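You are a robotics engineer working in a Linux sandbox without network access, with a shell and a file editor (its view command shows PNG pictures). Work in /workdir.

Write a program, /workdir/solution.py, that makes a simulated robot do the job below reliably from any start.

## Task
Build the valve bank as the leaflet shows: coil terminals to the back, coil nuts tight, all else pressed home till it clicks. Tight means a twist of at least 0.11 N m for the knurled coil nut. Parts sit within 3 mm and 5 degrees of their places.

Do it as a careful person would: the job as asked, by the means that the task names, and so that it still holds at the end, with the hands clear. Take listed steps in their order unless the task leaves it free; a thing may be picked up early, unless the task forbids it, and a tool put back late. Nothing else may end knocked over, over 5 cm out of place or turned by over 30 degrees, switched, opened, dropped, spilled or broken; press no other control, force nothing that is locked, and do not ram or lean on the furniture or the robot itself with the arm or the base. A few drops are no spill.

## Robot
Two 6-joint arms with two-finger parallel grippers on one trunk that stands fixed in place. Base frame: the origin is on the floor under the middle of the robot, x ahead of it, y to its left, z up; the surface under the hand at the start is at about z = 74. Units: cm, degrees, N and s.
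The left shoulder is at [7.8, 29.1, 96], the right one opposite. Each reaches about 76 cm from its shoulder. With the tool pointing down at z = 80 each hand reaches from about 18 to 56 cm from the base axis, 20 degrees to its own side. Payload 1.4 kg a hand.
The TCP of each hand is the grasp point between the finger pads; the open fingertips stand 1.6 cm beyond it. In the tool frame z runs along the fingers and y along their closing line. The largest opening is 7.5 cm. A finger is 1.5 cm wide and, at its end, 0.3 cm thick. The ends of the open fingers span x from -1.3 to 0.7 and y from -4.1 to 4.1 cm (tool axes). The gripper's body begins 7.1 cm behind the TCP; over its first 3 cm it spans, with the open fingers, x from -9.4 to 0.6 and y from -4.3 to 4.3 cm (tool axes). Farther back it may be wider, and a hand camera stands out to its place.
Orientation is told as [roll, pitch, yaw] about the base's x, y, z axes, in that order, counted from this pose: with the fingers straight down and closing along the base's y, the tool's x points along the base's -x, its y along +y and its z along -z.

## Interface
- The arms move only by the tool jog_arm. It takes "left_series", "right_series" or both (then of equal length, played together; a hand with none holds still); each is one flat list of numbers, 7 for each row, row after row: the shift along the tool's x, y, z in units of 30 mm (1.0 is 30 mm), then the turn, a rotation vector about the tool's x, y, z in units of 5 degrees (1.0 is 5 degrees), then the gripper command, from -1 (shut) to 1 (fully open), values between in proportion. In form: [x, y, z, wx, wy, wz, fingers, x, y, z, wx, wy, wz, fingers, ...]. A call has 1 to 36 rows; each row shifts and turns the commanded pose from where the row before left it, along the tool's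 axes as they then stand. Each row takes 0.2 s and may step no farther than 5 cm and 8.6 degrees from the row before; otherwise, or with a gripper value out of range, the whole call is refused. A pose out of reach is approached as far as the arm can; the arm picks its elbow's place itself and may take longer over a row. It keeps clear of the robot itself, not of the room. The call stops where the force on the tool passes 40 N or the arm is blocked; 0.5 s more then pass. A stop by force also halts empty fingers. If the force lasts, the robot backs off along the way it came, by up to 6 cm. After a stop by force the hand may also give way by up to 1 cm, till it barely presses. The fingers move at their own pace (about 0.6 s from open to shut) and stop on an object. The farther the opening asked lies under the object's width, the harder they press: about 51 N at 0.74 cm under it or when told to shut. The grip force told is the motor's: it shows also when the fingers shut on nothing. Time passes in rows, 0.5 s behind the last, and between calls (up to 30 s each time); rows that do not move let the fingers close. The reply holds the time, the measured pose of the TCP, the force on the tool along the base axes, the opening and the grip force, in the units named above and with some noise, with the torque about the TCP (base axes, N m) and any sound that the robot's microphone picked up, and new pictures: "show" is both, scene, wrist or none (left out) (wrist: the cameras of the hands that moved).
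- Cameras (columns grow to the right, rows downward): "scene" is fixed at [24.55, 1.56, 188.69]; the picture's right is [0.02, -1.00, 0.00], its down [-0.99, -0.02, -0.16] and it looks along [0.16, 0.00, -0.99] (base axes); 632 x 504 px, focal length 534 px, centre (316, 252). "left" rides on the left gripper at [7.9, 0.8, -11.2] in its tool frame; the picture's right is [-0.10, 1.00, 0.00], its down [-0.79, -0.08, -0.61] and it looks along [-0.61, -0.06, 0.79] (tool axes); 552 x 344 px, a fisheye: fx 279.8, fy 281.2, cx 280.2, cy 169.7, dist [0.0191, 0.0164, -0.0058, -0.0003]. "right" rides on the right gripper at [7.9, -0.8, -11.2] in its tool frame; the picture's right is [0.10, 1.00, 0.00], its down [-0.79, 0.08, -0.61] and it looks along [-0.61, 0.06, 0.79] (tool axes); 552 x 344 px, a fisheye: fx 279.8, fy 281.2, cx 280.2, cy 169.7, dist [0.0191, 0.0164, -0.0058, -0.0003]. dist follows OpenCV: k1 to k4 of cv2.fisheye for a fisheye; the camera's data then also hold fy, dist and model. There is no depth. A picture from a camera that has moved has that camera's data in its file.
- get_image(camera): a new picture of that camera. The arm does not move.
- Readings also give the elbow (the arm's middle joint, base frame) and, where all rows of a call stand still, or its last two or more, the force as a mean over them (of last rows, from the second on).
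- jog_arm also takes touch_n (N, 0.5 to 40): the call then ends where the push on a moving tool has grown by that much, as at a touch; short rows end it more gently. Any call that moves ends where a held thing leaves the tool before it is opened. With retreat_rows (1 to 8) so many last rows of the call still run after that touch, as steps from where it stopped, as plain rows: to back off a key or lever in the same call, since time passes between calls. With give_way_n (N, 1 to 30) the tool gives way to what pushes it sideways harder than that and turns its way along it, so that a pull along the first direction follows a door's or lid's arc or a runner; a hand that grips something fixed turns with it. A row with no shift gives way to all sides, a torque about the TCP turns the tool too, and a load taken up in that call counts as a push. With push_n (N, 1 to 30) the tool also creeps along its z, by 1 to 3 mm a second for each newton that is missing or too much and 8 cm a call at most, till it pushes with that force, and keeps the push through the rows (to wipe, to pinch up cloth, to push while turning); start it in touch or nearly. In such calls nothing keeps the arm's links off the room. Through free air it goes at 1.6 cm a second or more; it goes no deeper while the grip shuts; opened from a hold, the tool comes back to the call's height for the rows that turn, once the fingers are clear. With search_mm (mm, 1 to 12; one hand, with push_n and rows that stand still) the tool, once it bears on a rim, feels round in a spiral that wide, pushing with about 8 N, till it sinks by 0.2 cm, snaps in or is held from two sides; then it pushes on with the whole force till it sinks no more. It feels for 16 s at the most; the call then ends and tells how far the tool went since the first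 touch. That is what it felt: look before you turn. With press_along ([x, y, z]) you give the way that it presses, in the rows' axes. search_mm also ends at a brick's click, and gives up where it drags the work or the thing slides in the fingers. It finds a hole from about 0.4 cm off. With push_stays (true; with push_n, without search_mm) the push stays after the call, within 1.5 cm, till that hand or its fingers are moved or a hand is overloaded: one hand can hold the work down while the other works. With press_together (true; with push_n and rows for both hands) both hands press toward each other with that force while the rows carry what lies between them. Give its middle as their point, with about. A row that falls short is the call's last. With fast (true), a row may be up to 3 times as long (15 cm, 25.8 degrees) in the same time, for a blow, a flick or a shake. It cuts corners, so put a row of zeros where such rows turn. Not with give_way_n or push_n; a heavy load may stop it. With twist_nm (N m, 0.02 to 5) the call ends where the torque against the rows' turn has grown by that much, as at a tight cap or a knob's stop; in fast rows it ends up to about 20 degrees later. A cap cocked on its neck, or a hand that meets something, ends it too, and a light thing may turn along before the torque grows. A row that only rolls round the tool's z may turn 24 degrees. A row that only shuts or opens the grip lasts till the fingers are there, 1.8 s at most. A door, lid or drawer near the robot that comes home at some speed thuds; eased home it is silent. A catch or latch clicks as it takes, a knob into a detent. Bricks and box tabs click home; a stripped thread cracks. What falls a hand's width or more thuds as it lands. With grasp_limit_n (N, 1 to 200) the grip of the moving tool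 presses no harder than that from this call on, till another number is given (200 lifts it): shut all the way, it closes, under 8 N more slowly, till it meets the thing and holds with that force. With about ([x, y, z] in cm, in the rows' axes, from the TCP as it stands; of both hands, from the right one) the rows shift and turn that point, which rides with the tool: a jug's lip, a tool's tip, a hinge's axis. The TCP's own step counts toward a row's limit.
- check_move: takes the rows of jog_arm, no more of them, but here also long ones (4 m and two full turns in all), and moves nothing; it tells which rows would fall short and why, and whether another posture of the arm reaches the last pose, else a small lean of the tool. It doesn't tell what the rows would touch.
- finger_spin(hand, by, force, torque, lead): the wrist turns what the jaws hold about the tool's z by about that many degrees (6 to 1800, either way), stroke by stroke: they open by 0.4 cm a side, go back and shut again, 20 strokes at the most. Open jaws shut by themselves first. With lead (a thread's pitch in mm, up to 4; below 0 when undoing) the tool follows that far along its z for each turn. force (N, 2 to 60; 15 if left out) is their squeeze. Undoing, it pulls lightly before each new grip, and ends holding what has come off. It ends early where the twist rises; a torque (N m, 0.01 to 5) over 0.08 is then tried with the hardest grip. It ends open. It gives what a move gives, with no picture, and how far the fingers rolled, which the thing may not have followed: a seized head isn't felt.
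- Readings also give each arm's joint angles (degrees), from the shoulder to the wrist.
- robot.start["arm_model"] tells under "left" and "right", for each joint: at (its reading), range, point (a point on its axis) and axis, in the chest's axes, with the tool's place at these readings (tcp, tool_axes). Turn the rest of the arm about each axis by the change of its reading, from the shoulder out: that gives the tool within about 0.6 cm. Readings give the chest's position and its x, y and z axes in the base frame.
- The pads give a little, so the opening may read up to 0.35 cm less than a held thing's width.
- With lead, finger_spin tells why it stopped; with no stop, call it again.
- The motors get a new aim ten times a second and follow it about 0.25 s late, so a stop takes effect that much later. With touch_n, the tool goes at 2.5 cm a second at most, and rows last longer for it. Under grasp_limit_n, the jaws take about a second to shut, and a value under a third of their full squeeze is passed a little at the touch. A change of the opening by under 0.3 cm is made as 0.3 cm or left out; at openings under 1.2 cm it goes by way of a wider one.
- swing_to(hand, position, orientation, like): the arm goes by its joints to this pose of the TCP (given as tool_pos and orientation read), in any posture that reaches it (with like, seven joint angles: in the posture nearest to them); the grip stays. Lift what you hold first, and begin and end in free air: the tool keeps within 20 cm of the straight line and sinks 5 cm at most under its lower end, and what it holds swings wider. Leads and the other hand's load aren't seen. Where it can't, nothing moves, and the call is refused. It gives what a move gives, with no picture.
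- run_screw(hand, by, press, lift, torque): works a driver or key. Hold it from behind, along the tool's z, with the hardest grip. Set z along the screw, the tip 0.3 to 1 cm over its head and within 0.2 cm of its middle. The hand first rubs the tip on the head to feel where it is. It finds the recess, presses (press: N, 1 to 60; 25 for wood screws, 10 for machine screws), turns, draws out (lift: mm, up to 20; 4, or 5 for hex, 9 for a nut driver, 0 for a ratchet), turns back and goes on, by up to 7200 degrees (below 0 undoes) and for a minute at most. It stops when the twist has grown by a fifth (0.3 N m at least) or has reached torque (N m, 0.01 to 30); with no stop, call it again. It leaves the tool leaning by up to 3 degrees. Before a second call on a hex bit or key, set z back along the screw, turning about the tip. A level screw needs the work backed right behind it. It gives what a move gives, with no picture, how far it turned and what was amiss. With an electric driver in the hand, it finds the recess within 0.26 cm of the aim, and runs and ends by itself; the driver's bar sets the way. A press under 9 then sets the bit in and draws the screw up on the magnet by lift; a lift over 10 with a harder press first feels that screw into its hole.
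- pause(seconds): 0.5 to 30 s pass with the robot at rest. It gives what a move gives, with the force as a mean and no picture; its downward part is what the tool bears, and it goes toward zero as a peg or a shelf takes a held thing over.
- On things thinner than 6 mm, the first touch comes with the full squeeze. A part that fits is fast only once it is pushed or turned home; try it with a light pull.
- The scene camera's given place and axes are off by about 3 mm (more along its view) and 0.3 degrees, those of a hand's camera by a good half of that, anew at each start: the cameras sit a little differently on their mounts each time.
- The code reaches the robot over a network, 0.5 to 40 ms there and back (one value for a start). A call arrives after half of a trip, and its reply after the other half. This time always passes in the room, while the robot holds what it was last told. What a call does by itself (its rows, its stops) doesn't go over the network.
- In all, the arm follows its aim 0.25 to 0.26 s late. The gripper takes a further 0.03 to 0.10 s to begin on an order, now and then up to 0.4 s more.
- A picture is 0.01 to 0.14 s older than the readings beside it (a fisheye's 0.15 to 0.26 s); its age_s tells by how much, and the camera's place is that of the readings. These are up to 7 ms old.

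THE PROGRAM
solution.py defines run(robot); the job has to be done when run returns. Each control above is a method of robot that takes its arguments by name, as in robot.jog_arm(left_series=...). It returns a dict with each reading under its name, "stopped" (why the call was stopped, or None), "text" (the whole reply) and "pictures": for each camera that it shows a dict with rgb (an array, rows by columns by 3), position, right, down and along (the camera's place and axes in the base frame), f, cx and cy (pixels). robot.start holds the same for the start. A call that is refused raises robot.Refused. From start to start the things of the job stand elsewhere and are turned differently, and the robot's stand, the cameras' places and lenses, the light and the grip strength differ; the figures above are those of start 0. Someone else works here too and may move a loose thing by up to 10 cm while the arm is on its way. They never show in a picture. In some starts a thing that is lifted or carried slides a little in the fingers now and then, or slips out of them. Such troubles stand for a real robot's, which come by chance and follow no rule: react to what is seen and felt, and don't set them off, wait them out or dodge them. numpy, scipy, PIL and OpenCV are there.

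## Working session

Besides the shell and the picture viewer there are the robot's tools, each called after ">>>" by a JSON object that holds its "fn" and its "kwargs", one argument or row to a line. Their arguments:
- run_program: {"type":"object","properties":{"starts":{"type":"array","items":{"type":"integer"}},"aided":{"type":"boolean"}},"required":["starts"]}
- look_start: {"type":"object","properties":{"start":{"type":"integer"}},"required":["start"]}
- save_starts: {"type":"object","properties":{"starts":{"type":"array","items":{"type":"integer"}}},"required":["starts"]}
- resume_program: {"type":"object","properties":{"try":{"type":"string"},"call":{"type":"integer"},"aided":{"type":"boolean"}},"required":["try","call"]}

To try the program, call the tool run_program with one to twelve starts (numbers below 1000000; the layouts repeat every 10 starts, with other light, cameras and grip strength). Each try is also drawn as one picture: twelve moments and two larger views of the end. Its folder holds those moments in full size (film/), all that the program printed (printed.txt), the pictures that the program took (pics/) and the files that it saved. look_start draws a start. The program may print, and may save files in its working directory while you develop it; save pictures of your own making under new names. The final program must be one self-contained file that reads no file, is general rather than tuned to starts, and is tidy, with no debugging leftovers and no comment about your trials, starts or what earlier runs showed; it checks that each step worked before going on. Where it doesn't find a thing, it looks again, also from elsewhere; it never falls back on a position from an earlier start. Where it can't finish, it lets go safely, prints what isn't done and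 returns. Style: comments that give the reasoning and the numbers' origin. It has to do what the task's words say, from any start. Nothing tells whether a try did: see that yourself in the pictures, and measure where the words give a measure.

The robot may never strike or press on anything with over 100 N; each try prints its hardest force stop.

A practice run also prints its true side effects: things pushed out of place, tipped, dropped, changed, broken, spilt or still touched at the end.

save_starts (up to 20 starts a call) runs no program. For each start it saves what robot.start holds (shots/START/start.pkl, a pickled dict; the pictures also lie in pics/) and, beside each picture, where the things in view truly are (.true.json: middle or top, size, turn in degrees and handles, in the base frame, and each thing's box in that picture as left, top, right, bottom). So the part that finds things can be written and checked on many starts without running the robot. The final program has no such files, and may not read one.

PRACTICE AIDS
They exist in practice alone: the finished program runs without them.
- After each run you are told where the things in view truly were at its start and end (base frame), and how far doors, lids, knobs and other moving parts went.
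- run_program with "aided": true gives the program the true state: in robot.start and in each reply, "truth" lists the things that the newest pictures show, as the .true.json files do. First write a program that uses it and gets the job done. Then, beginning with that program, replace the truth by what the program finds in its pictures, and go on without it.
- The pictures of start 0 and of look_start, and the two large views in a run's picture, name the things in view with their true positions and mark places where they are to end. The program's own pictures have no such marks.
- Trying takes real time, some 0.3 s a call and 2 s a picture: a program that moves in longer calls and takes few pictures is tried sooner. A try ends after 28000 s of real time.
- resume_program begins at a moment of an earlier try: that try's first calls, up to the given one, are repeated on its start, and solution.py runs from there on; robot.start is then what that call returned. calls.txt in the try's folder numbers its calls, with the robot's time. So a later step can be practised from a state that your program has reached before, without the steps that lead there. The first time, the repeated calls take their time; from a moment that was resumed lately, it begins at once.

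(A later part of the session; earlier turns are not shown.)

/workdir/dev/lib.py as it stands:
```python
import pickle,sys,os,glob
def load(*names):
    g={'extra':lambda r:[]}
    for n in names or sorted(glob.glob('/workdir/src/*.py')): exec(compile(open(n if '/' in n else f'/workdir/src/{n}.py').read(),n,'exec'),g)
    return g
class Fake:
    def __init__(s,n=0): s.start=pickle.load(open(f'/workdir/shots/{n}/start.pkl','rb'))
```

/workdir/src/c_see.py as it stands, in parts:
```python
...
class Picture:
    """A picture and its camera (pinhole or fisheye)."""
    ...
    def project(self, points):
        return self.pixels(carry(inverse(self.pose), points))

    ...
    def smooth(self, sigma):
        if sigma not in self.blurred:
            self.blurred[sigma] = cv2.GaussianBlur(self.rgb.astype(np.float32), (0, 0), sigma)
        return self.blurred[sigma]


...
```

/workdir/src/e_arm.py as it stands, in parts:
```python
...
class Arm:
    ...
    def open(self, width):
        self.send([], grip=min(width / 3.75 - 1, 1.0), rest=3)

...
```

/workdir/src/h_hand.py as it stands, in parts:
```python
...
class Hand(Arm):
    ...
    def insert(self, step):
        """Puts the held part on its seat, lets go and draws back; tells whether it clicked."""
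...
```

```bash
cd /workdir; cat > /tmp/z.py <<'EOF'
import pickle,cv2,numpy as np
import sys; sys.path.insert(0,'/workdir/dev')
from lib import *
G=load(); globals().update(G)
def pic(R,i):
    d=dict(R[i]['pic']); d['rgb']=cv2.imdecode(np.frombuffer(d['rgb'],np.uint8),1); return Picture(d)
rows=[]
for run,i,c in (('024_start0',156,(36.1,-0.6,75)),('024_start0',216,(27.4,-32.2,75)),('024_start1',157,(66.8,-10.4,75)),('024_start0',156,(47.9,-0.1,78))):
    R=pickle.load(open(f'/workdir/runs/{run}/rec.pkl','rb')); P,P0=pic(R,i),pic(R,0)
    x,y=P.project(np.array(c)).astype(int)
    D=np.clip(128+3*(P.smooth(0.8)-P0.smooth(0.8)),0,255).astype(np.uint8)
    M=np.clip(128+3*(P.smooth(0.8)-cv2.medianBlur(P.rgb,21)),0,255).astype(np.uint8)
    rows.append(np.hstack([cv2.resize(im[y-30:y+30,x-45:x+45,::-1],None,fx=4,fy=4,interpolation=cv2.INTER_CUBIC) for im in (P.rgb,D,M)]))
cv2.imwrite('/workdir/v/m.png',np.vstack(rows))
EOF
python3 /tmp/z.py; grep -h "found" runs/02[24]*/log.txt | sed -E 's/ +found (.*) \[ *([-0-9.]+) +([-0-9.]+) +([-0-9.]+) *\] ([0-9.]+) ([0-9])/\1 \4 \5 \6/' | awk '{n=NF; k=$1; if($2=="valve")k="valve"; z=$(n-2); m=$(n-1); r=$n; key=k (z>77.55?"-bank":"") (r>0&&k=="nut"?"-edge":""); b=int(m/0.25); if(b>10)b=10; h[key,b]++; K[key]} END{for(k in K){s=sprintf("%-16s",k); for(b=1;b<=10;b++)s=s sprintf("%5d",h[k,b]); print s}}' | sort
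```

```text
coil                0    0    0    2    0    0    0    0    6  149
coil-bank           0    0    2    2    0    0    0    0    0    0
gauge               0    0    0    1    1    1   29    2   32   41
nipple              0    0    0    0    0    0   27   13   51   16
nut                 0    3   23   21    8   22    9    9   24  119
nut-bank            0    3    7   19   10    0    0    0    0    0
nut-bank-edge       2    2    6    2    0    0    0    0    0    0
nut-edge            4    0    1    0    0    0    0    0    0    0
plate               0    0    0    0    0    4    1    3    2   25
rack                0    0    0    0    0    0    1    1    1  124
silencer            0    0    0    3   51   52   50   35    5   13
silencer-bank       0    0    0    0    1    0    0    0    0    0
stopper             0    0    0    2    0    0    0    0   33  169
valve               0    0    0    0    0    0   16   17   14   76
```

View /workdir/v/m.png

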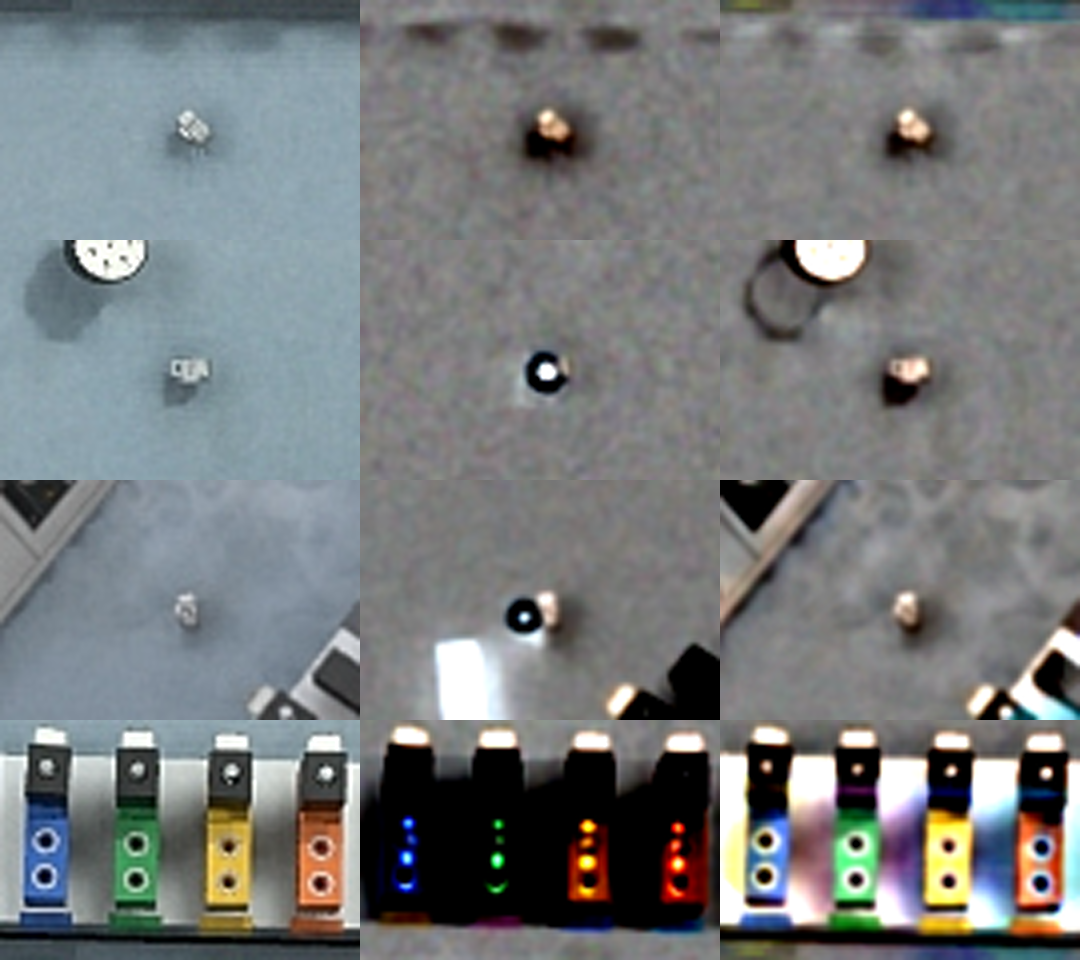

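```bash
cd /workdir; wc -l src/*.py; cat src/a_head.py src/b_shape.py
```

```text
    75 src/a_head.py
   183 src/b_shape.py
   271 src/c_see.py
   384 src/e_arm.py
   109 src/f_room.py
   245 src/g_plan.py
   491 src/h_hand.py
   341 src/i_job.py
  2099 total
"""Builds the valve bank of the leaflet with two soft arms and their hand cameras."""
import contextlib
import functools
import itertools

import cv2
import numpy as np
from scipy import fft, ndimage
from scipy.spatial import ConvexHull
from scipy.spatial.transform import Rotation

TABLE = 74.0                      # cm, the bench top (task sheet)
EX, EY, EZ = np.eye(3)


# ---------------------------------------------------------------- poses
# A pose is a 4 x 4 matrix in cm; angles are in degrees. Most helpers take stacks of them.

def turn(vector):
    vector = np.asarray(vector, float)
    flat = Rotation.from_rotvec(np.radians(vector.reshape(-1, 3))).as_matrix()
    return flat.reshape(vector.shape[:-1] + (3, 3))


def turn_of(matrix):
    return np.degrees(Rotation.from_matrix(matrix[..., :3, :3]).as_rotvec())


def pose(rotation=np.eye(3), place=(0, 0, 0)):
    rotation, place = np.asarray(rotation, float), np.asarray(place, float)
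    out = np.zeros(np.broadcast_shapes(rotation.shape[:-2], place.shape[:-1]) + (4, 4))
    out[..., :3, :3], out[..., :3, 3], out[..., 3, 3] = rotation, place, 1
    return out


def shift(*xyz):
    return pose(place=xyz[0] if len(xyz) == 1 else xyz)


def spin(axis, angle):
    return pose(turn(np.multiply.outer(angle, axis)))


def inverse(m):
    back = np.swapaxes(m[..., :3, :3], -1, -2)
    return pose(back, -(back @ m[..., :3, 3:])[..., 0])


def carry(m, points):
    """Points of a pose's own frame, in the outer frame."""
    points = np.asarray(points, float)
    return points @ np.swapaxes(m[..., :3, :3], -1, -2) + (m[..., None, :3, 3] if m.ndim > 2 else m[:3, 3])


def gap(a, b):
    """Shift and turn, in the outer axes, that lead from pose a to pose b."""
    return np.r_[b[:3, 3] - a[:3, 3], turn_of(b[:3, :3] @ a[:3, :3].T)]


def moved(m, step):
    """The pose after such a shift and turn."""
    return pose(turn(step[3:]) @ m[:3, :3], m[:3, 3] + step[:3])


def unit(v):
    return v / np.maximum(np.linalg.norm(v, axis=-1, keepdims=True), 1e-9)


def norm(v):
    return np.linalg.norm(v, axis=-1)


class Snag(Exception):
    """A step did not work out; the caller looks again and tries anew."""



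# ---------------------------------------------------------------- shapes
# Typical RGB of each material beside the bench's, and how much its log brightness varies with light and gloss.
PAINTS = {"bench": (149, 165, 177, 0.2), "black": (52, 53, 54, 0.42), "hole": (28, 28, 28, 0.65),
          "grey": (92, 93, 94, 0.3), "white": (220, 219, 215, 0.25), "cream": (188, 185, 176, 0.33),
          "steel": (150, 151, 152, 0.48), "brass": (132, 111, 58, 0.42), "blue": (60, 95, 162, 0.28),
          "green": (68, 148, 93, 0.28), "yellow": (228, 186, 66, 0.24), "orange": (220, 122, 76, 0.26),
          "red": (160, 55, 52, 0.28), "paper": (172, 171, 168, 0.15)}
PAINT = {name: k for k, name in enumerate(PAINTS)}
COLOUR = np.log(np.array([p[:3] for p in PAINTS.values()], np.float32) + 25)
SIDES = [(0, 1, 2), (4, 6, 5), (0, 4, 1), (2, 3, 6), (0, 2, 4), (1, 5, 3)]
RIMS = np.array([(a, a | bit) for a in range(8) for bit in (1, 2, 4) if not a & bit])


def wedge(paint, *levels):
    """A six-sided block between two rectangles, each given as (x range, y range, z)."""
    return paint, np.array([(x, y, z) for xs, ys, z in levels for y in sorted(ys) for x in sorted(xs)], float)


def box(paint, xs, ys, zs):
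    return wedge(paint, (xs, ys, zs[0]), (xs, ys, zs[1]))


def peg(paint, radius, zs, x=0.0, y=0.0):
    return paint, np.array([x, y, radius, *zs], float)


def both(half):
    return -half, half


class Solid:
    """A rigid shape of blocks and upright cylinders."""

    def __init__(self, *pieces):
        blocks, pegs = [[p for p in pieces if p[1].ndim == n] for n in (2, 1)]
        self.paints = np.array([PAINT[p[0]] for p in blocks + pegs])
        self.corners = np.array([p[1] for p in blocks]).reshape(-1, 8, 3)
        self.pegs = np.array([p[1] for p in pegs]).reshape(-1, 5)
        a, b, c = np.moveaxis(self.corners[:, SIDES], 2, 0)
        self.normals = unit(np.cross(c - a, b - a)).reshape(-1, 3)
        self.offsets = (self.normals * a.reshape(-1, 3)).sum(axis=1)
        self.points = np.vstack([self.outline(np.array([99.0, 0, 0]), 0.25)[0], self.corners.reshape(-1, 3)])
        self.middle = (self.points.min(axis=0) + self.points.max(axis=0)) / 2
        self.radius = norm(self.points - self.middle).max() + 0.05

    def cast(self, eyes, rays):
        """Distance to each ray's first hit (inf for none), the paint there and a number for the face."""
        eyes, rays = np.atleast_2d(eyes), np.where(np.abs(rays) < 1e-7, 1e-7, rays)
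        rate = (rays @ self.normals.T).reshape(len(rays), -1, 6) + 1e-12
        reach = (self.offsets - eyes @ self.normals.T).reshape(len(eyes), -1, 6) / rate
        entry = np.where(rate < 0, reach, -np.inf)
        near, face, far = entry.max(axis=2), entry.argmax(axis=2), np.where(rate > 0, reach, np.inf).min(axis=2)
        off, flat = eyes[:, None, :2] - self.pegs[:, :2], (rays[:, :2] ** 2).sum(axis=1)[:, None]
        along = off[..., 0] * rays[:, :1] + off[..., 1] * rays[:, 1:2]
        square = along ** 2 - flat * ((off ** 2).sum(axis=2) - self.pegs[:, 2] ** 2)
        root = np.sqrt(np.maximum(square, 0))
        low, high = [(self.pegs[:, k] - eyes[:, 2:]) / rays[:, 2:] for k in (3, 4)]
        mantle, lid = np.where(square > 0, (-along - root) / flat, np.inf), np.minimum(low, high)
        near, face = np.hstack([near, np.maximum(mantle, lid)]), np.hstack([face, mantle > lid])
        far = np.hstack([far, np.minimum((root - along) / flat, np.maximum(low, high))])
        near[(near > far) | (near < 0)] = np.inf
        piece, ray = near.argmin(axis=1), np.arange(len(rays))
        return near[ray, piece], self.paints[piece], face[ray, piece]

    def outline(self, eye, step):
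        """Points and directions along all edges, and along the cylinders' contours as seen from the eye."""
        ends, points, ways = [self.corners[:, RIMS].reshape(-1, 2, 3)], [], []
        for x, y, radius, low, high in self.pegs:
            angle = np.linspace(0, 2 * np.pi, max(8, int(2 * np.pi * radius / step)), endpoint=False) + 0.1
            ring = np.column_stack([np.cos(angle), np.sin(angle), 0 * angle])
            for z in (low, high) if high - low > 0.05 else (high,):
                points.append(ring * radius + [x, y, z])
                ways.append(np.cross(EZ, ring))
            spread = np.arccos(radius / max(np.hypot(eye[0] - x, eye[1] - y), radius))
            angles = np.arctan2(eye[1] - y, eye[0] - x) + np.array([spread, -spread])
            ends.append([[(x + radius * np.cos(a), y + radius * np.sin(a), z) for z in (low, high)] for a in angles])
        ends = np.vstack(ends)
        span = ends[:, 1] - ends[:, 0]
        counts = np.where(norm(span) < 0.12, 0, np.maximum(norm(span) // step, 1)).astype(int)
        line = np.repeat(np.arange(len(ends)), counts)
        share = (np.arange(len(line)) - (np.cumsum(counts) - counts)[line] + 0.5) / counts[line]
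        return np.vstack(points + [ends[line, 0] + span[line] * share[:, None]]), np.vstack(ways + [unit(span[line])])


def trace(things, eye, rays):
    """As Solid.cast, for a list of (solid, pose) and rays from one eye; the bench lies behind it all."""
    best, paints, faces = np.full(len(rays), np.inf), np.zeros(len(rays), int), np.full(len(rays), -1)
    for solid, place in things:
        to = carry(place, solid.middle) - eye
        close = np.flatnonzero(to @ to - (rays @ to) ** 2 < solid.radius ** 2)
        for some in np.array_split(close, len(close) // 4000 + 1) if len(close) else []:
            far, paint, face = solid.cast(carry(inverse(place), eye), rays[some] @ place[:3, :3])
            wins = far < best[some]
            best[some[wins]], paints[some[wins]], faces[some[wins]] = far[wins], paint[wins], face[wins]
    return best, paints, faces


# All sizes were measured by fitting these shapes to close-up pictures. Each frame is that of the finished
# bank: x to the back, y to the left, z up from the thing's underside.
DECK, PIN = 3.6, 0.8                                         # the manifold's top and its pins
END_PORTS = [(2.41, -14.78), (-2.35, -14.78), (2.04, 14.98), (-2.72, 14.98)]      # right and left, back and front
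BODY, TUBE, TIP, FRONT_PORT = 2.8, 2.4, 6.0, -2.7            # a valve's top, its tube's place and tip, its port
COIL, NUT = 2.6, 1.2                                         # heights
COLOURS = ["blue", "green", "yellow", "orange", "black"]     # the stations from the left, as the leaflet shows
STATIONS = [9.6, 4.8, 0.0, -4.8, -9.6]


def manifold_shape():
    pieces = [box("white", both(4.54), both(12.32), (0.6, DECK)), box("black", both(5.01), both(19.93), (0.1, 0.6))]
    for side in (1, -1):
        pieces.append(box("grey", both(4.73), (side * 12.32, side * 17.54), (0.6, DECK + 0.02)))
        pieces += [peg("steel", 0.5, (0.6, 0.75), x, side * 18.8) for x in both(3.8)]
    for port in END_PORTS:
        pieces += [peg("brass", 0.82, (DECK, DECK + 0.03), *port), peg("hole", 0.5, (DECK, DECK + 0.035), *port)]
    for paint, y in zip(COLOURS, STATIONS):
        pieces += [peg("black", 0.34, (DECK, DECK + 0.01), x - 0.05, y) for x in (-1, 0, 1)]
        pieces += [peg("steel", 0.4, (DECK, DECK + PIN), -2.34, y), peg("steel", 0.25, (DECK, DECK + 0.66), 2.05, y),
                   box(paint, (-4.55, -3.95), (y - 1.4, y + 1.4), (DECK - 2.21, DECK + 0.01))]
    return Solid(*pieces)


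def valve_shape(paint):
    ports = [peg(ring, radius, (BODY, BODY + rise), x) for x in (FRONT_PORT, -0.8)
             for ring, radius, rise in (("white", 0.67, 0.01), ("hole", 0.39, 0.02))]
    return Solid(box("black", both(3.8), both(1.1), (0, 0.9)), box(paint, both(3.8), both(1.1), (0.9, BODY)),
                 box(paint, (0.47, 1.0), both(1.08), (BODY, 3.1)), peg("steel", 0.39, (BODY, 5.3), TUBE),
                 peg("steel", 0.36, (5.3, TIP), TUBE), *ports)


def turned_shape(*steps):
    """A stack of cylinders, each given as paint, radius and the height of its top."""
    return Solid(*[peg(paint, radius, (low, high)) for (paint, radius, high), low in zip(steps, [0] + [s[2] for s in steps])])


def finger_shape(width):
    """The two wedge fingers at an opening, in the tool's frame."""
    # Place along z, the far edge's x, and the thickness; the camera's side is flat, at x = 0.63.
    levels = [(-6.3, -6.0, 2.4), (-5.11, -4.87, 2.3), (-1.1, -2.52, 0.67), (1.46, -0.63, 0.245)]
    return Solid(*[wedge("black", *[((x, 0.63), (side * width / 2, side * (width / 2 + thick)), z) for z, x, thick in pair])
                   for side in (1, -1) for pair in zip(levels, levels[1:])])


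RAIL = Solid(box("black", (-9.4, 1.2), both(5.0), (-12.0, -6.3)))


class Kind:
    """A kind of thing: its shape, its most telling paint, and its poses at rest with its middle over the origin.

    downs are the ways, in its own frame, that may point down; the first few (usual) are the common ones.
    """

    def __init__(self, name, paint, solid, downs=(-EZ,), usual=1, round_=False):
        self.name, self.paint, self.solid, self.usual, self.round = name, paint, solid, usual, round_
        self.downs, self.rests, self.bulk = unit(np.array(downs, float)), [], ConvexHull(solid.points).volume
        for down in self.downs:
            axis = np.cross(EZ, down) if abs(down[2]) < 0.999 else EX
            rest = spin(unit(axis), np.degrees(np.arccos(-down[2])))
            middle, low = carry(rest, solid.middle), carry(rest, solid.points)[:, 2].min()
            self.rests.append(shift(-middle[0], -middle[1], -low) @ rest)


PLATFORM = Kind("platform", "black", Solid(box("black", (-9.0, 16.3), both(44.0), (TABLE, 85.5))))     # the robot's own
MANIFOLD = Kind("manifold", "white", manifold_shape())
RACK = Kind("rack", "white", Solid(box("white", both(4.35), both(7.5), (0, 2.0)),
                                   *[peg("grey", 0.4, (2.0, 2.01), x, y) for x in both(2.68) for y in (-5.25, 0, 5.25)]))
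LEAFLET = Kind("leaflet", "paper", Solid(wedge("paper", ((0, 0.4), both(20.8), 0), ((15.0, 15.4), both(20.8), 26.2))))
VALVES = [Kind(c + " valve", c, valve_shape(c), [-EZ, EY, -EY, EX, -EX, (-3.2, 0, 5.85)], 3) for c in COLOURS[:4]]
PLATE = Kind("plate", "black", Solid(box("black", both(3.8), both(1.1), (0, 1.78)),
                                     box("white", (-3.45, -2.62), both(0.81), (1.78, 1.79))), [-EZ, EY, -EY, EZ, EX, -EX])
COIL_KIND = Kind("coil", "black", Solid(box("black", both(1.3), both(1.07), (0.03, 2.55)), peg("hole", 0.47, (2.55, 2.56)),
                                        peg("hole", 0.47, (0.02, 0.03)), box("white", (1.3, 2.08), both(0.76), (0.8, 2.54)),
                                        *[box("brass", (2.08, 2.68), (y - 0.05, y + 0.05), (1.35, 1.87)) for y in both(0.4)]),
                 [-EZ, EY, -EY, EZ, -EX])
NUT_KIND = Kind("nut", "hole", Solid(peg("steel", 1.0, (0, NUT)), peg("hole", 0.41, (-0.01, NUT + 0.01))), [-EZ, EX], round_=True)
STOPPER = Kind("stopper", "red", turned_shape(("steel", 0.25, 1.02), ("red", 0.635, 2.8)), [EX, EZ], round_=True)
SILENCER = Kind("silencer", "cream", turned_shape(("steel", 0.39, 1.4), ("blue", 0.88, 1.9), ("cream", 0.88, 4.96)),
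                [EX, EZ], round_=True)
NIPPLE = Kind("nipple", "brass", turned_shape(("steel", 0.39, 1.4), ("brass", 0.87, 3.2), ("brass", 0.52, 3.85),
                                              ("brass", 0.36, 4.28), ("brass", 0.48, 5.02)), [EX], round_=True)
GAUGE = Kind("gauge", "white", turned_shape(("steel", 0.39, 1.25), ("brass", 0.65, 2.25), ("black", 1.95, 4.17), ("white", 1.78, 4.18)),
             [-EZ, (2.25, 0, -1.56), EX, EZ], 2, round_=True)
```

```bash
cd /workdir; cat src/c_see.py
```

```text
# ---------------------------------------------------------------- pictures

class Picture:
    """A picture and its camera (pinhole or fisheye)."""

    def __init__(self, data, camera=None):
        self.rgb = data["rgb"]
        axes = Rotation.from_matrix(np.column_stack([data["right"], data["down"], data["along"]]))
        self.pose = pose(axes.as_matrix(), data["position"]) if camera is None else camera
        self.focal = np.array([data["f"], data.get("fy", data["f"])])
        self.centre = np.array([data["cx"], data["cy"]]) - 0.5
        self.bend = np.array(data["dist"]) if data.get("model") == "fisheye" else None
        self.blurred = {}

    def stretch(self, angle):
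        return 1 + angle ** 2 * np.polyval(self.bend[::-1], angle ** 2)

    def pixels(self, points):
        """Pixels of points in the camera's frame."""
        if self.bend is None:
            return points[..., :2] / points[..., 2:] * self.focal + self.centre
        angle = np.arctan2(norm(points[..., :2]), points[..., 2])[..., None]
        return unit(points[..., :2]) * angle * self.stretch(angle) * self.focal + self.centre

    def project(self, points):
        return self.pixels(carry(inverse(self.pose), points))

    def rays(self, pixels):
        """Directions of pixels in the camera's frame."""
        flat = (np.asarray(pixels, float) - self.centre) / self.focal
        if self.bend is None:
            return unit(np.concatenate([flat, np.ones_like(flat[..., :1])], axis=-1))
        angle = radius = norm(flat)[..., None]
        for _ in range(4):
            angle = radius / self.stretch(angle)
        return np.concatenate([unit(flat) * np.sin(angle), np.cos(angle)], axis=-1)

    def on_level(self, pixels, z):
        way = self.rays(pixels) @ self.pose[:3, :3].T
        return self.pose[:3, 3] + way * (z - self.pose[2, 3]) / way[..., 2:]

    def smooth(self, sigma):
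        if sigma not in self.blurred:
            self.blurred[sigma] = cv2.GaussianBlur(self.rgb.astype(np.float32), (0, 0), sigma)
        return self.blurred[sigma]


def sample(image, pixels):
    """Interpolated values of an image at an array of pixels."""
    flat = pixels.reshape(-1, 2).astype(np.float32)
    grid = np.resize(flat, (len(flat) // 512 + 1, 512, 2))
    out = cv2.remap(image, grid[..., 0], grid[..., 1], cv2.INTER_LINEAR, borderMode=cv2.BORDER_REPLICATE)
    return out.reshape((-1,) + image.shape[2:])[:len(flat)].reshape(pixels.shape[:-1] + image.shape[2:])



class Edges:
    """The visible edges of some things in a picture: points, pixels, normals and expected changes of colour."""

    def __init__(self, picture, things, others, spacing):
        eye, points, ways = picture.pose[:3, 3], [], []
        for solid, place in things:
            local = carry(inverse(place), eye)
            p, w = solid.outline(local, spacing * norm(solid.points - local).min() / picture.focal[0])
            points.append(carry(place, p))
            ways.append(w @ place[:3, :3].T)
        points, ways, scene = np.vstack(points), np.vstack(ways), things + others
        pixels = picture.project(points)
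        keep = ((pixels > 4) & (pixels < np.array(picture.rgb.shape[1::-1]) - 5)).all(axis=1)
        keep[keep] = trace(scene, eye, unit(points[keep] - eye))[0] > norm(points[keep] - eye) - 0.06
        points, pixels = points[keep], pixels[keep]
        normals = unit((picture.project(points + 0.01 * ways[keep]) - pixels)[:, ::-1] * [-1, 1])
        (far_a, a, face_a), (far_b, b, face_b), (_, before, _), (_, beyond, _) = [
            trace(scene, eye, picture.rays(pixels + k * normals) @ picture.pose[:3, :3].T) for k in (-1.3, 1.3, -4, 4)]
        change = COLOUR[b] - COLOUR[a]
        # Steel mirrors its surroundings and may look lighter or darker than what lies beside it.
        sure = (norm(change) > 0.45) & (((a != PAINT["steel"]) & (b != PAINT["steel"])) | (norm(change) > 1.7))
        crease = (face_a != face_b) | (np.abs(np.minimum(far_a, 999) - np.minimum(far_b, 999)) > 0.5)
        # An edge right beside something nearer, or a faint one beside a bold one, would be taken for that.
        keep = np.abs(np.minimum(far_a, far_b) - norm(points - eye)) < 0.7
        keep &= sure | (((a != b) | crease) & (before == a) & (beyond == b))
        self.points, self.pixels, self.normals = points[keep], pixels[keep], normals[keep]
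        self.sure, self.change = sure[keep], unit(change[keep])

    def response(self, steps):
        """How well colour steps (edges by places by RGB) match what each edge should show."""
        return np.where(self.sure[:, None], np.einsum("esc,ec->es", steps, self.change), 0.7 * norm(steps))

    def measure(self, picture, reach):
        """Pixels along each normal to the best matching edge within reach, and its strength from 0 to 1."""
        along = np.arange(-reach - 1, reach + 1.01, 0.5)
        lines = self.pixels[:, None] + along[:, None] * self.normals[:, None]
        aside = (self.normals[:, ::-1] * [-1, 1])[:, None]
        values = sum(sample(picture.smooth(0.6), lines + k * aside) for k in (-1, 0, 1)) / 3
        r = self.response((values[:, 4:] - values[:, :-4]) / (values.mean(axis=1, keepdims=True) + 25))
        peaks = (r[:, 1:-1] >= r[:, :-2]) & (r[:, 1:-1] > r[:, 2:])
        merit = peaks * np.sqrt(np.maximum(r[:, 1:-1], 0)) * np.exp(-0.75 * (along[3:-3] / reach) ** 2)
        best, edge = merit.argmax(axis=1) + 1, np.arange(len(r))
        before, top, after = r[edge, best - 1], r[edge, best], r[edge, best + 1]
        offsets = along[best + 2] + 0.25 * (before - after) / np.minimum(before - 2 * top + after, -1e-6)
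        strength = np.clip((top - 0.04) / 0.25, 0, 1) * (merit.max(axis=1) > 0)
        return np.where(strength > 0, offsets, 0), strength

    def vote(self, picture, reach):
        """As measure, but for the shift and turn of the whole outline that matches best."""
        logs = np.log(picture.smooth(1.5) + 25)
        slopes = [cv2.Sobel(logs, -1, 1, 0) / 8, cv2.Sobel(logs, -1, 0, 1) / 8]
        grid = np.arange(-reach, reach + 0.1, 2.0)
        shifts = np.stack(np.meshgrid(grid, grid), axis=-1).reshape(-1, 2)
        swirl = (self.pixels - self.pixels.mean(axis=0))[:, ::-1] * [-1, 1]
        best, turns = (-np.inf, None), int(0.07 * norm(swirl).mean() * min(1, reach / 30) / 3)
        for k in range(-turns, turns + 1):
            moves = shifts + (swirl * 3 * k / norm(swirl).mean())[:, None]
            steps = sum(sample(slopes[a], self.pixels[:, None] + moves) * self.normals[:, a, None, None] for a in (0, 1))
            votes = np.clip(self.response(steps), -0.1, 0.12) * np.where(self.sure, 1, 0.5)[:, None]
            score = votes.mean(axis=0) * (1 - 0.15 * (norm(shifts) / reach) ** 2)
            if score.max() > best[0]:
                best = score.max(), moves[:, score.argmax()]
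        return (best[1] * self.normals).sum(axis=1), np.ones(len(self.pixels))


def spread(*sigmas, axes=np.eye(3)):
    """Covariance of a pose that is known to so many cm and degrees along the given axes."""
    frame = np.kron(np.eye(2), axes[:3, :3])
    return frame @ np.diag(np.square(sigmas)) @ frame.T


class Fit:
    """Moves a rigid group of things about a centre until its edges match a picture.

    doubt is the covariance of that motion; reach is how many pixels off the first guess may be.
    Gives the motion, the weight of what was seen, and the share of the edges that matched.
    """

    def __init__(self, picture, things, others, centre, doubt, reach=10, spacing=4, guess=(0, 0, 0)):
        def motion(s):
            return moved(shift(centre), s) @ shift(-centre)

        step, prior, fine = np.r_[guess, 0.0, 0, 0], np.linalg.inv(doubt), [4, 2.5, 2]
        self.motion, self.weight, self.share, self.count = motion(step), np.zeros((6, 6)), 0.0, 0
        for stage, width in enumerate(([reach, 7] if reach > 20 else [reach] if reach > 4 else []) + fine):
            voting = stage == 0 and reach > 4
            edges = Edges(picture, [(s, self.motion @ p) for s, p in things], others, spacing * (1 + voting * reach / 30))
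            if len(edges.points) < 10:
                return
            offsets, strength = (edges.vote if voting else edges.measure)(picture, width)
            points, goal = carry(inverse(self.motion), edges.points), edges.pixels + offsets[:, None] * edges.normals
            for k in range(5):
                misses = np.array([((picture.project(carry(motion(step + d), points)) - goal) * edges.normals).sum(axis=1)
                                   for d in np.vstack([np.zeros(6), 1e-3 * np.eye(6)])])
                miss, slope = misses[0], (misses[1:] - misses[0]).T / 1e-3
                # Neighbouring points err alike, so each counts as if it were good to 1.5 px only.
                trust = strength / 2.25 / (1 + (miss / (99 if voting else max(0.6, width / 2 * 0.7 ** k))) ** 2) ** 2
                self.weight = slope.T @ (slope * trust[:, None])
                damping = np.diag([4, 4, 4, 1, 1, 1.0]) * voting
                step = step - np.linalg.solve(self.weight + prior + damping, slope.T @ (trust * miss) + prior @ step)
            self.motion = motion(step)
        self.step, self.edges, self.matched = step, edges, strength * (np.abs(miss) < 1)
        self.share, self.count = self.matched.mean(), len(miss)


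def lattice(centre, half, pitch):
    """Level grid of points, rows along x, reaching at least half cm each way."""
    steps = np.arange(-int(half / pitch), int(half / pitch) + 1) * pitch
    return np.stack(np.meshgrid(steps, steps, [0.0], indexing="ij"), axis=-1)[:, :, 0] + centre


def tone(logs):
    """Brightness, and two colour differences that shade hardly changes."""
    return logs.mean(axis=-1), np.stack([logs[..., 0] - logs[..., 1], logs[..., 2] - logs[..., 1]], axis=-1)


class Finder:
    """Finds things that rest on the bench by the colours that a picture shows against the known ones."""

    def __init__(self, picture, known, bench):
        self.picture, self.known, self.bench, self.eye = picture, known, bench, picture.pose[:3, 3]
        # The bare bench serves as the grey card for this picture's exposure and colour cast.
        spots = picture.on_level(lattice([picture.centre[0], picture.centre[1], 0], 310, 10)[..., :2], TABLE).reshape(-1, 3)
        spots = spots[self.in_view(spots) & bench(spots)]
        spots = spots[np.isinf(trace(known, self.eye, unit(spots - self.eye))[0])]
        seen = sample(picture.smooth(1.0), picture.project(spots)) if len(spots) > 20 else [PAINTS["bench"][:3]]
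        self.gain = np.float32(PAINTS["bench"][:3] / np.median(seen, axis=0))

    def in_view(self, points):
        pixels = self.picture.project(points)
        return ((pixels > 1) & (pixels < np.array(self.picture.rgb.shape[1::-1]) - 2)).all(axis=-1)

    def evidence(self, points, top):
        """Log odds, for each paint, that a point shows it rather than what is known to lie there."""
        seen = sample(self.picture.smooth(0.5), self.picture.project(points))
        light, hue = tone(np.log(seen * self.gain + 25))
        hue *= np.clip((235 - seen.min(axis=-1, keepdims=True)) / 20, 0, 1)          # burnt-out pixels have no hue
        likely = []
        for (*_, gloss), mean_light, mean_hue in zip(PAINTS.values(), *tone(COLOUR)):
            # Shade and sheen wash a colour out, but hardly shift it sideways.
            way, grain = unit(mean_hue + 1e-4), 0.01 + 2.5 / np.exp(mean_light)
            along, across = np.hypot(grain, 0.26 * norm(mean_hue)), np.hypot(grain, 0.08 * norm(mean_hue))
            off = hue - mean_hue * np.clip(1 - 1.4 * (light - mean_light), 0.5, 1.05)[..., None]
            far = ((light - mean_light) / gloss) ** 2 + (off @ way / along) ** 2 + (off @ (way[::-1] * [1, -1]) / across) ** 2
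            likely.append((1 + far / 6) ** -4.5 / (gloss * along * across) + 2.0)
        likely, rays = np.array(likely, np.float32), unit(points - self.eye)
        far, paint, _ = [a.reshape(light.shape) for a in trace(self.known, self.eye, rays.reshape(-1, 3))]
        # What is known may be a little off its place, or in shade.
        near = ndimage.maximum_filter(paint == np.arange(len(PAINTS))[:, None, None], (1, 3, 3))
        likely[0] = behind = np.maximum((likely * near).max(axis=0), 0.1 * likely.max(axis=0) * np.isfinite(far))
        odds = np.clip(np.log(likely / (0.9 * behind + 0.1 * likely[1:].mean(axis=0))), -3, 4)
        # A nut hardly differs from the bench but for its hole, which is darker than all of the ring round it.
        pitch = norm(points[0, 1] - points[0, 0])
        ring = np.abs(norm(lattice(0, 0.7 + pitch, pitch)) - 0.68) < pitch / 2
        dip = np.clip(ndimage.minimum_filter(light, footprint=ring) - light - 0.05, 0, 0.5)
        odds[PAINT["hole"]] += 30 * dip * ~near[[PAINT["hole"], PAINT["black"], PAINT["grey"]]].any(axis=0)
        hidden = np.isfinite(far) & (self.eye[2] + np.minimum(far, 999) * rays[..., 2] > top) | near[PAINT["paper"]]
        foot = self.eye + rays * ((TABLE - self.eye[2]) / rays[..., 2:])
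        return odds * (self.in_view(points) & ~hidden & self.bench(foot))

    def search(self, kind, around, reach, rests=None, yaws=None, level=TABLE):
        """The best pose within reach of a spot, with its score (log odds times cm²) and that score per cm²."""
        solid, best = kind.solid, (-np.inf, 0.0, None)
        pitch = min(solid.radius ** 0.7 / 7.5, 0.5)
        for k in range(len(kind.rests)) if rests is None else rests:
            rest = kind.rests[k]
            height = carry(rest, solid.points)[:, 2].max()
            centre = np.array([around[0], around[1], level + height / 2])
            tries = np.arange(0, 360, 7.5 if solid.radius > 2.5 else 15) if yaws is None else yaws
            poses = shift(around[0], around[1], level) @ spin(EZ, np.array(tries[:1] if kind.round and abs(rest[2, 2]) > 0.99 else tries, float)) @ rest
            tips = carry(poses, solid.points[::7]) - self.eye
            half = min(np.abs(self.eye + tips * (centre[2] - self.eye[2]) / tips[..., 2:] - centre).max() + 3 * pitch, 3 * solid.radius)
            rays = unit(lattice(centre, half, pitch) - self.eye)
            size, back = len(rays), inverse(poses)
            far, paints, _ = solid.cast(np.repeat(carry(back, self.eye[None])[:, 0], size ** 2, axis=0),
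                                        (rays.reshape(-1, 3) @ poses[:, :3, :3]).reshape(-1, 3))
            inside, paints = np.isfinite(far).reshape(-1, size, size), paints.reshape(-1, size, size)
            paints = np.where(inside, paints, np.where(ndimage.maximum_filter(inside, (1, 5, 5)), 0, -1))
            used = np.unique(paints[paints >= 0])
            odds = self.evidence(lattice(centre, half + reach, pitch), level + 0.8 * height)[used]
            shape, count = (fft.next_fast_len(odds.shape[1]),) * 2, odds.shape[1] - size + 1
            masks = (paints[:, None] == used[:, None, None]).astype(np.float32)
            # Small features (a hole, a label, a tube) tell the most, so they count more than their area.
            masks *= np.where(used > 0, np.clip(inside.sum() / masks.sum(axis=(0, 2, 3)) / 3, 1, 2.5), 1)[:, None, None]
            scores = fft.irfft2((fft.rfft2(odds.astype(np.float32), shape) * fft.rfft2(masks, shape).conj()).sum(axis=1), shape)
            # An uncommon way of lying has to match clearly better than a common one.
            scores = scores[:, :count, :count] * pitch ** 2 * (1 if k < kind.usual else 0.7)
            yaw, i, j = np.unravel_index(scores.argmax(), scores.shape)
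            if scores.max() > best[0]:
                offset = (np.array([i, j]) - (count - 1) / 2) * pitch
                best = scores.max(), scores.max() / max(inside[yaw].sum() * pitch ** 2, 1), shift(*offset, 0) @ poses[yaw]
        return best

    def identify(self, kind, around, reach, level):
        """The pose of a part near a spot, or None. Colours tell where it is, but its outline which way up it lies."""
        found = [self.search(kind, around, reach, [k], level=level) for k in range(len(kind.rests))]
        best, top = (-1.0, None), max(score for score, _, _ in found)
        for score, match, place in sorted(found, key=lambda f: -f[0]):
            if match > 0.2 and score > 0.5 * top:
                slack = spread(0.3, 0.3, 0.4, 1, 1, 8)
                fit = Fit(self.picture, [(kind.solid, place)], self.known, carry(place, kind.solid.middle), slack, 7, 2.5)
                merit = fit.share * fit.count / (fit.count + 20) + 0.4 * score / top
                log('      rest',np.argmax(-kind.downs@place[2,:3]),score,match,fit.share,fit.count) #DEBUG
                best = (merit, place) if merit > best[0] else best
        return best[1]

    def seeds(self, kind, centre, reach):
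        """The spots that are richest in a kind's most telling paint, best first."""
        points = lattice([centre[0], centre[1], TABLE + 1.2], reach, 0.3)
        odds = np.maximum(self.evidence(points, TABLE + 9)[PAINT[kind.paint]], 0)
        # Taking off the wider surroundings keeps patches of glare from ranking high.
        rich = np.subtract(*[ndimage.gaussian_filter(odds, kind.solid.radius * k) for k in (1.2, 4)])
        peaks = np.argwhere((rich == ndimage.maximum_filter(rich, 5)) & (rich > 0.05))
        return [points[i, j] for i, j in sorted(peaks, key=lambda p: -rich[tuple(p)])]
```

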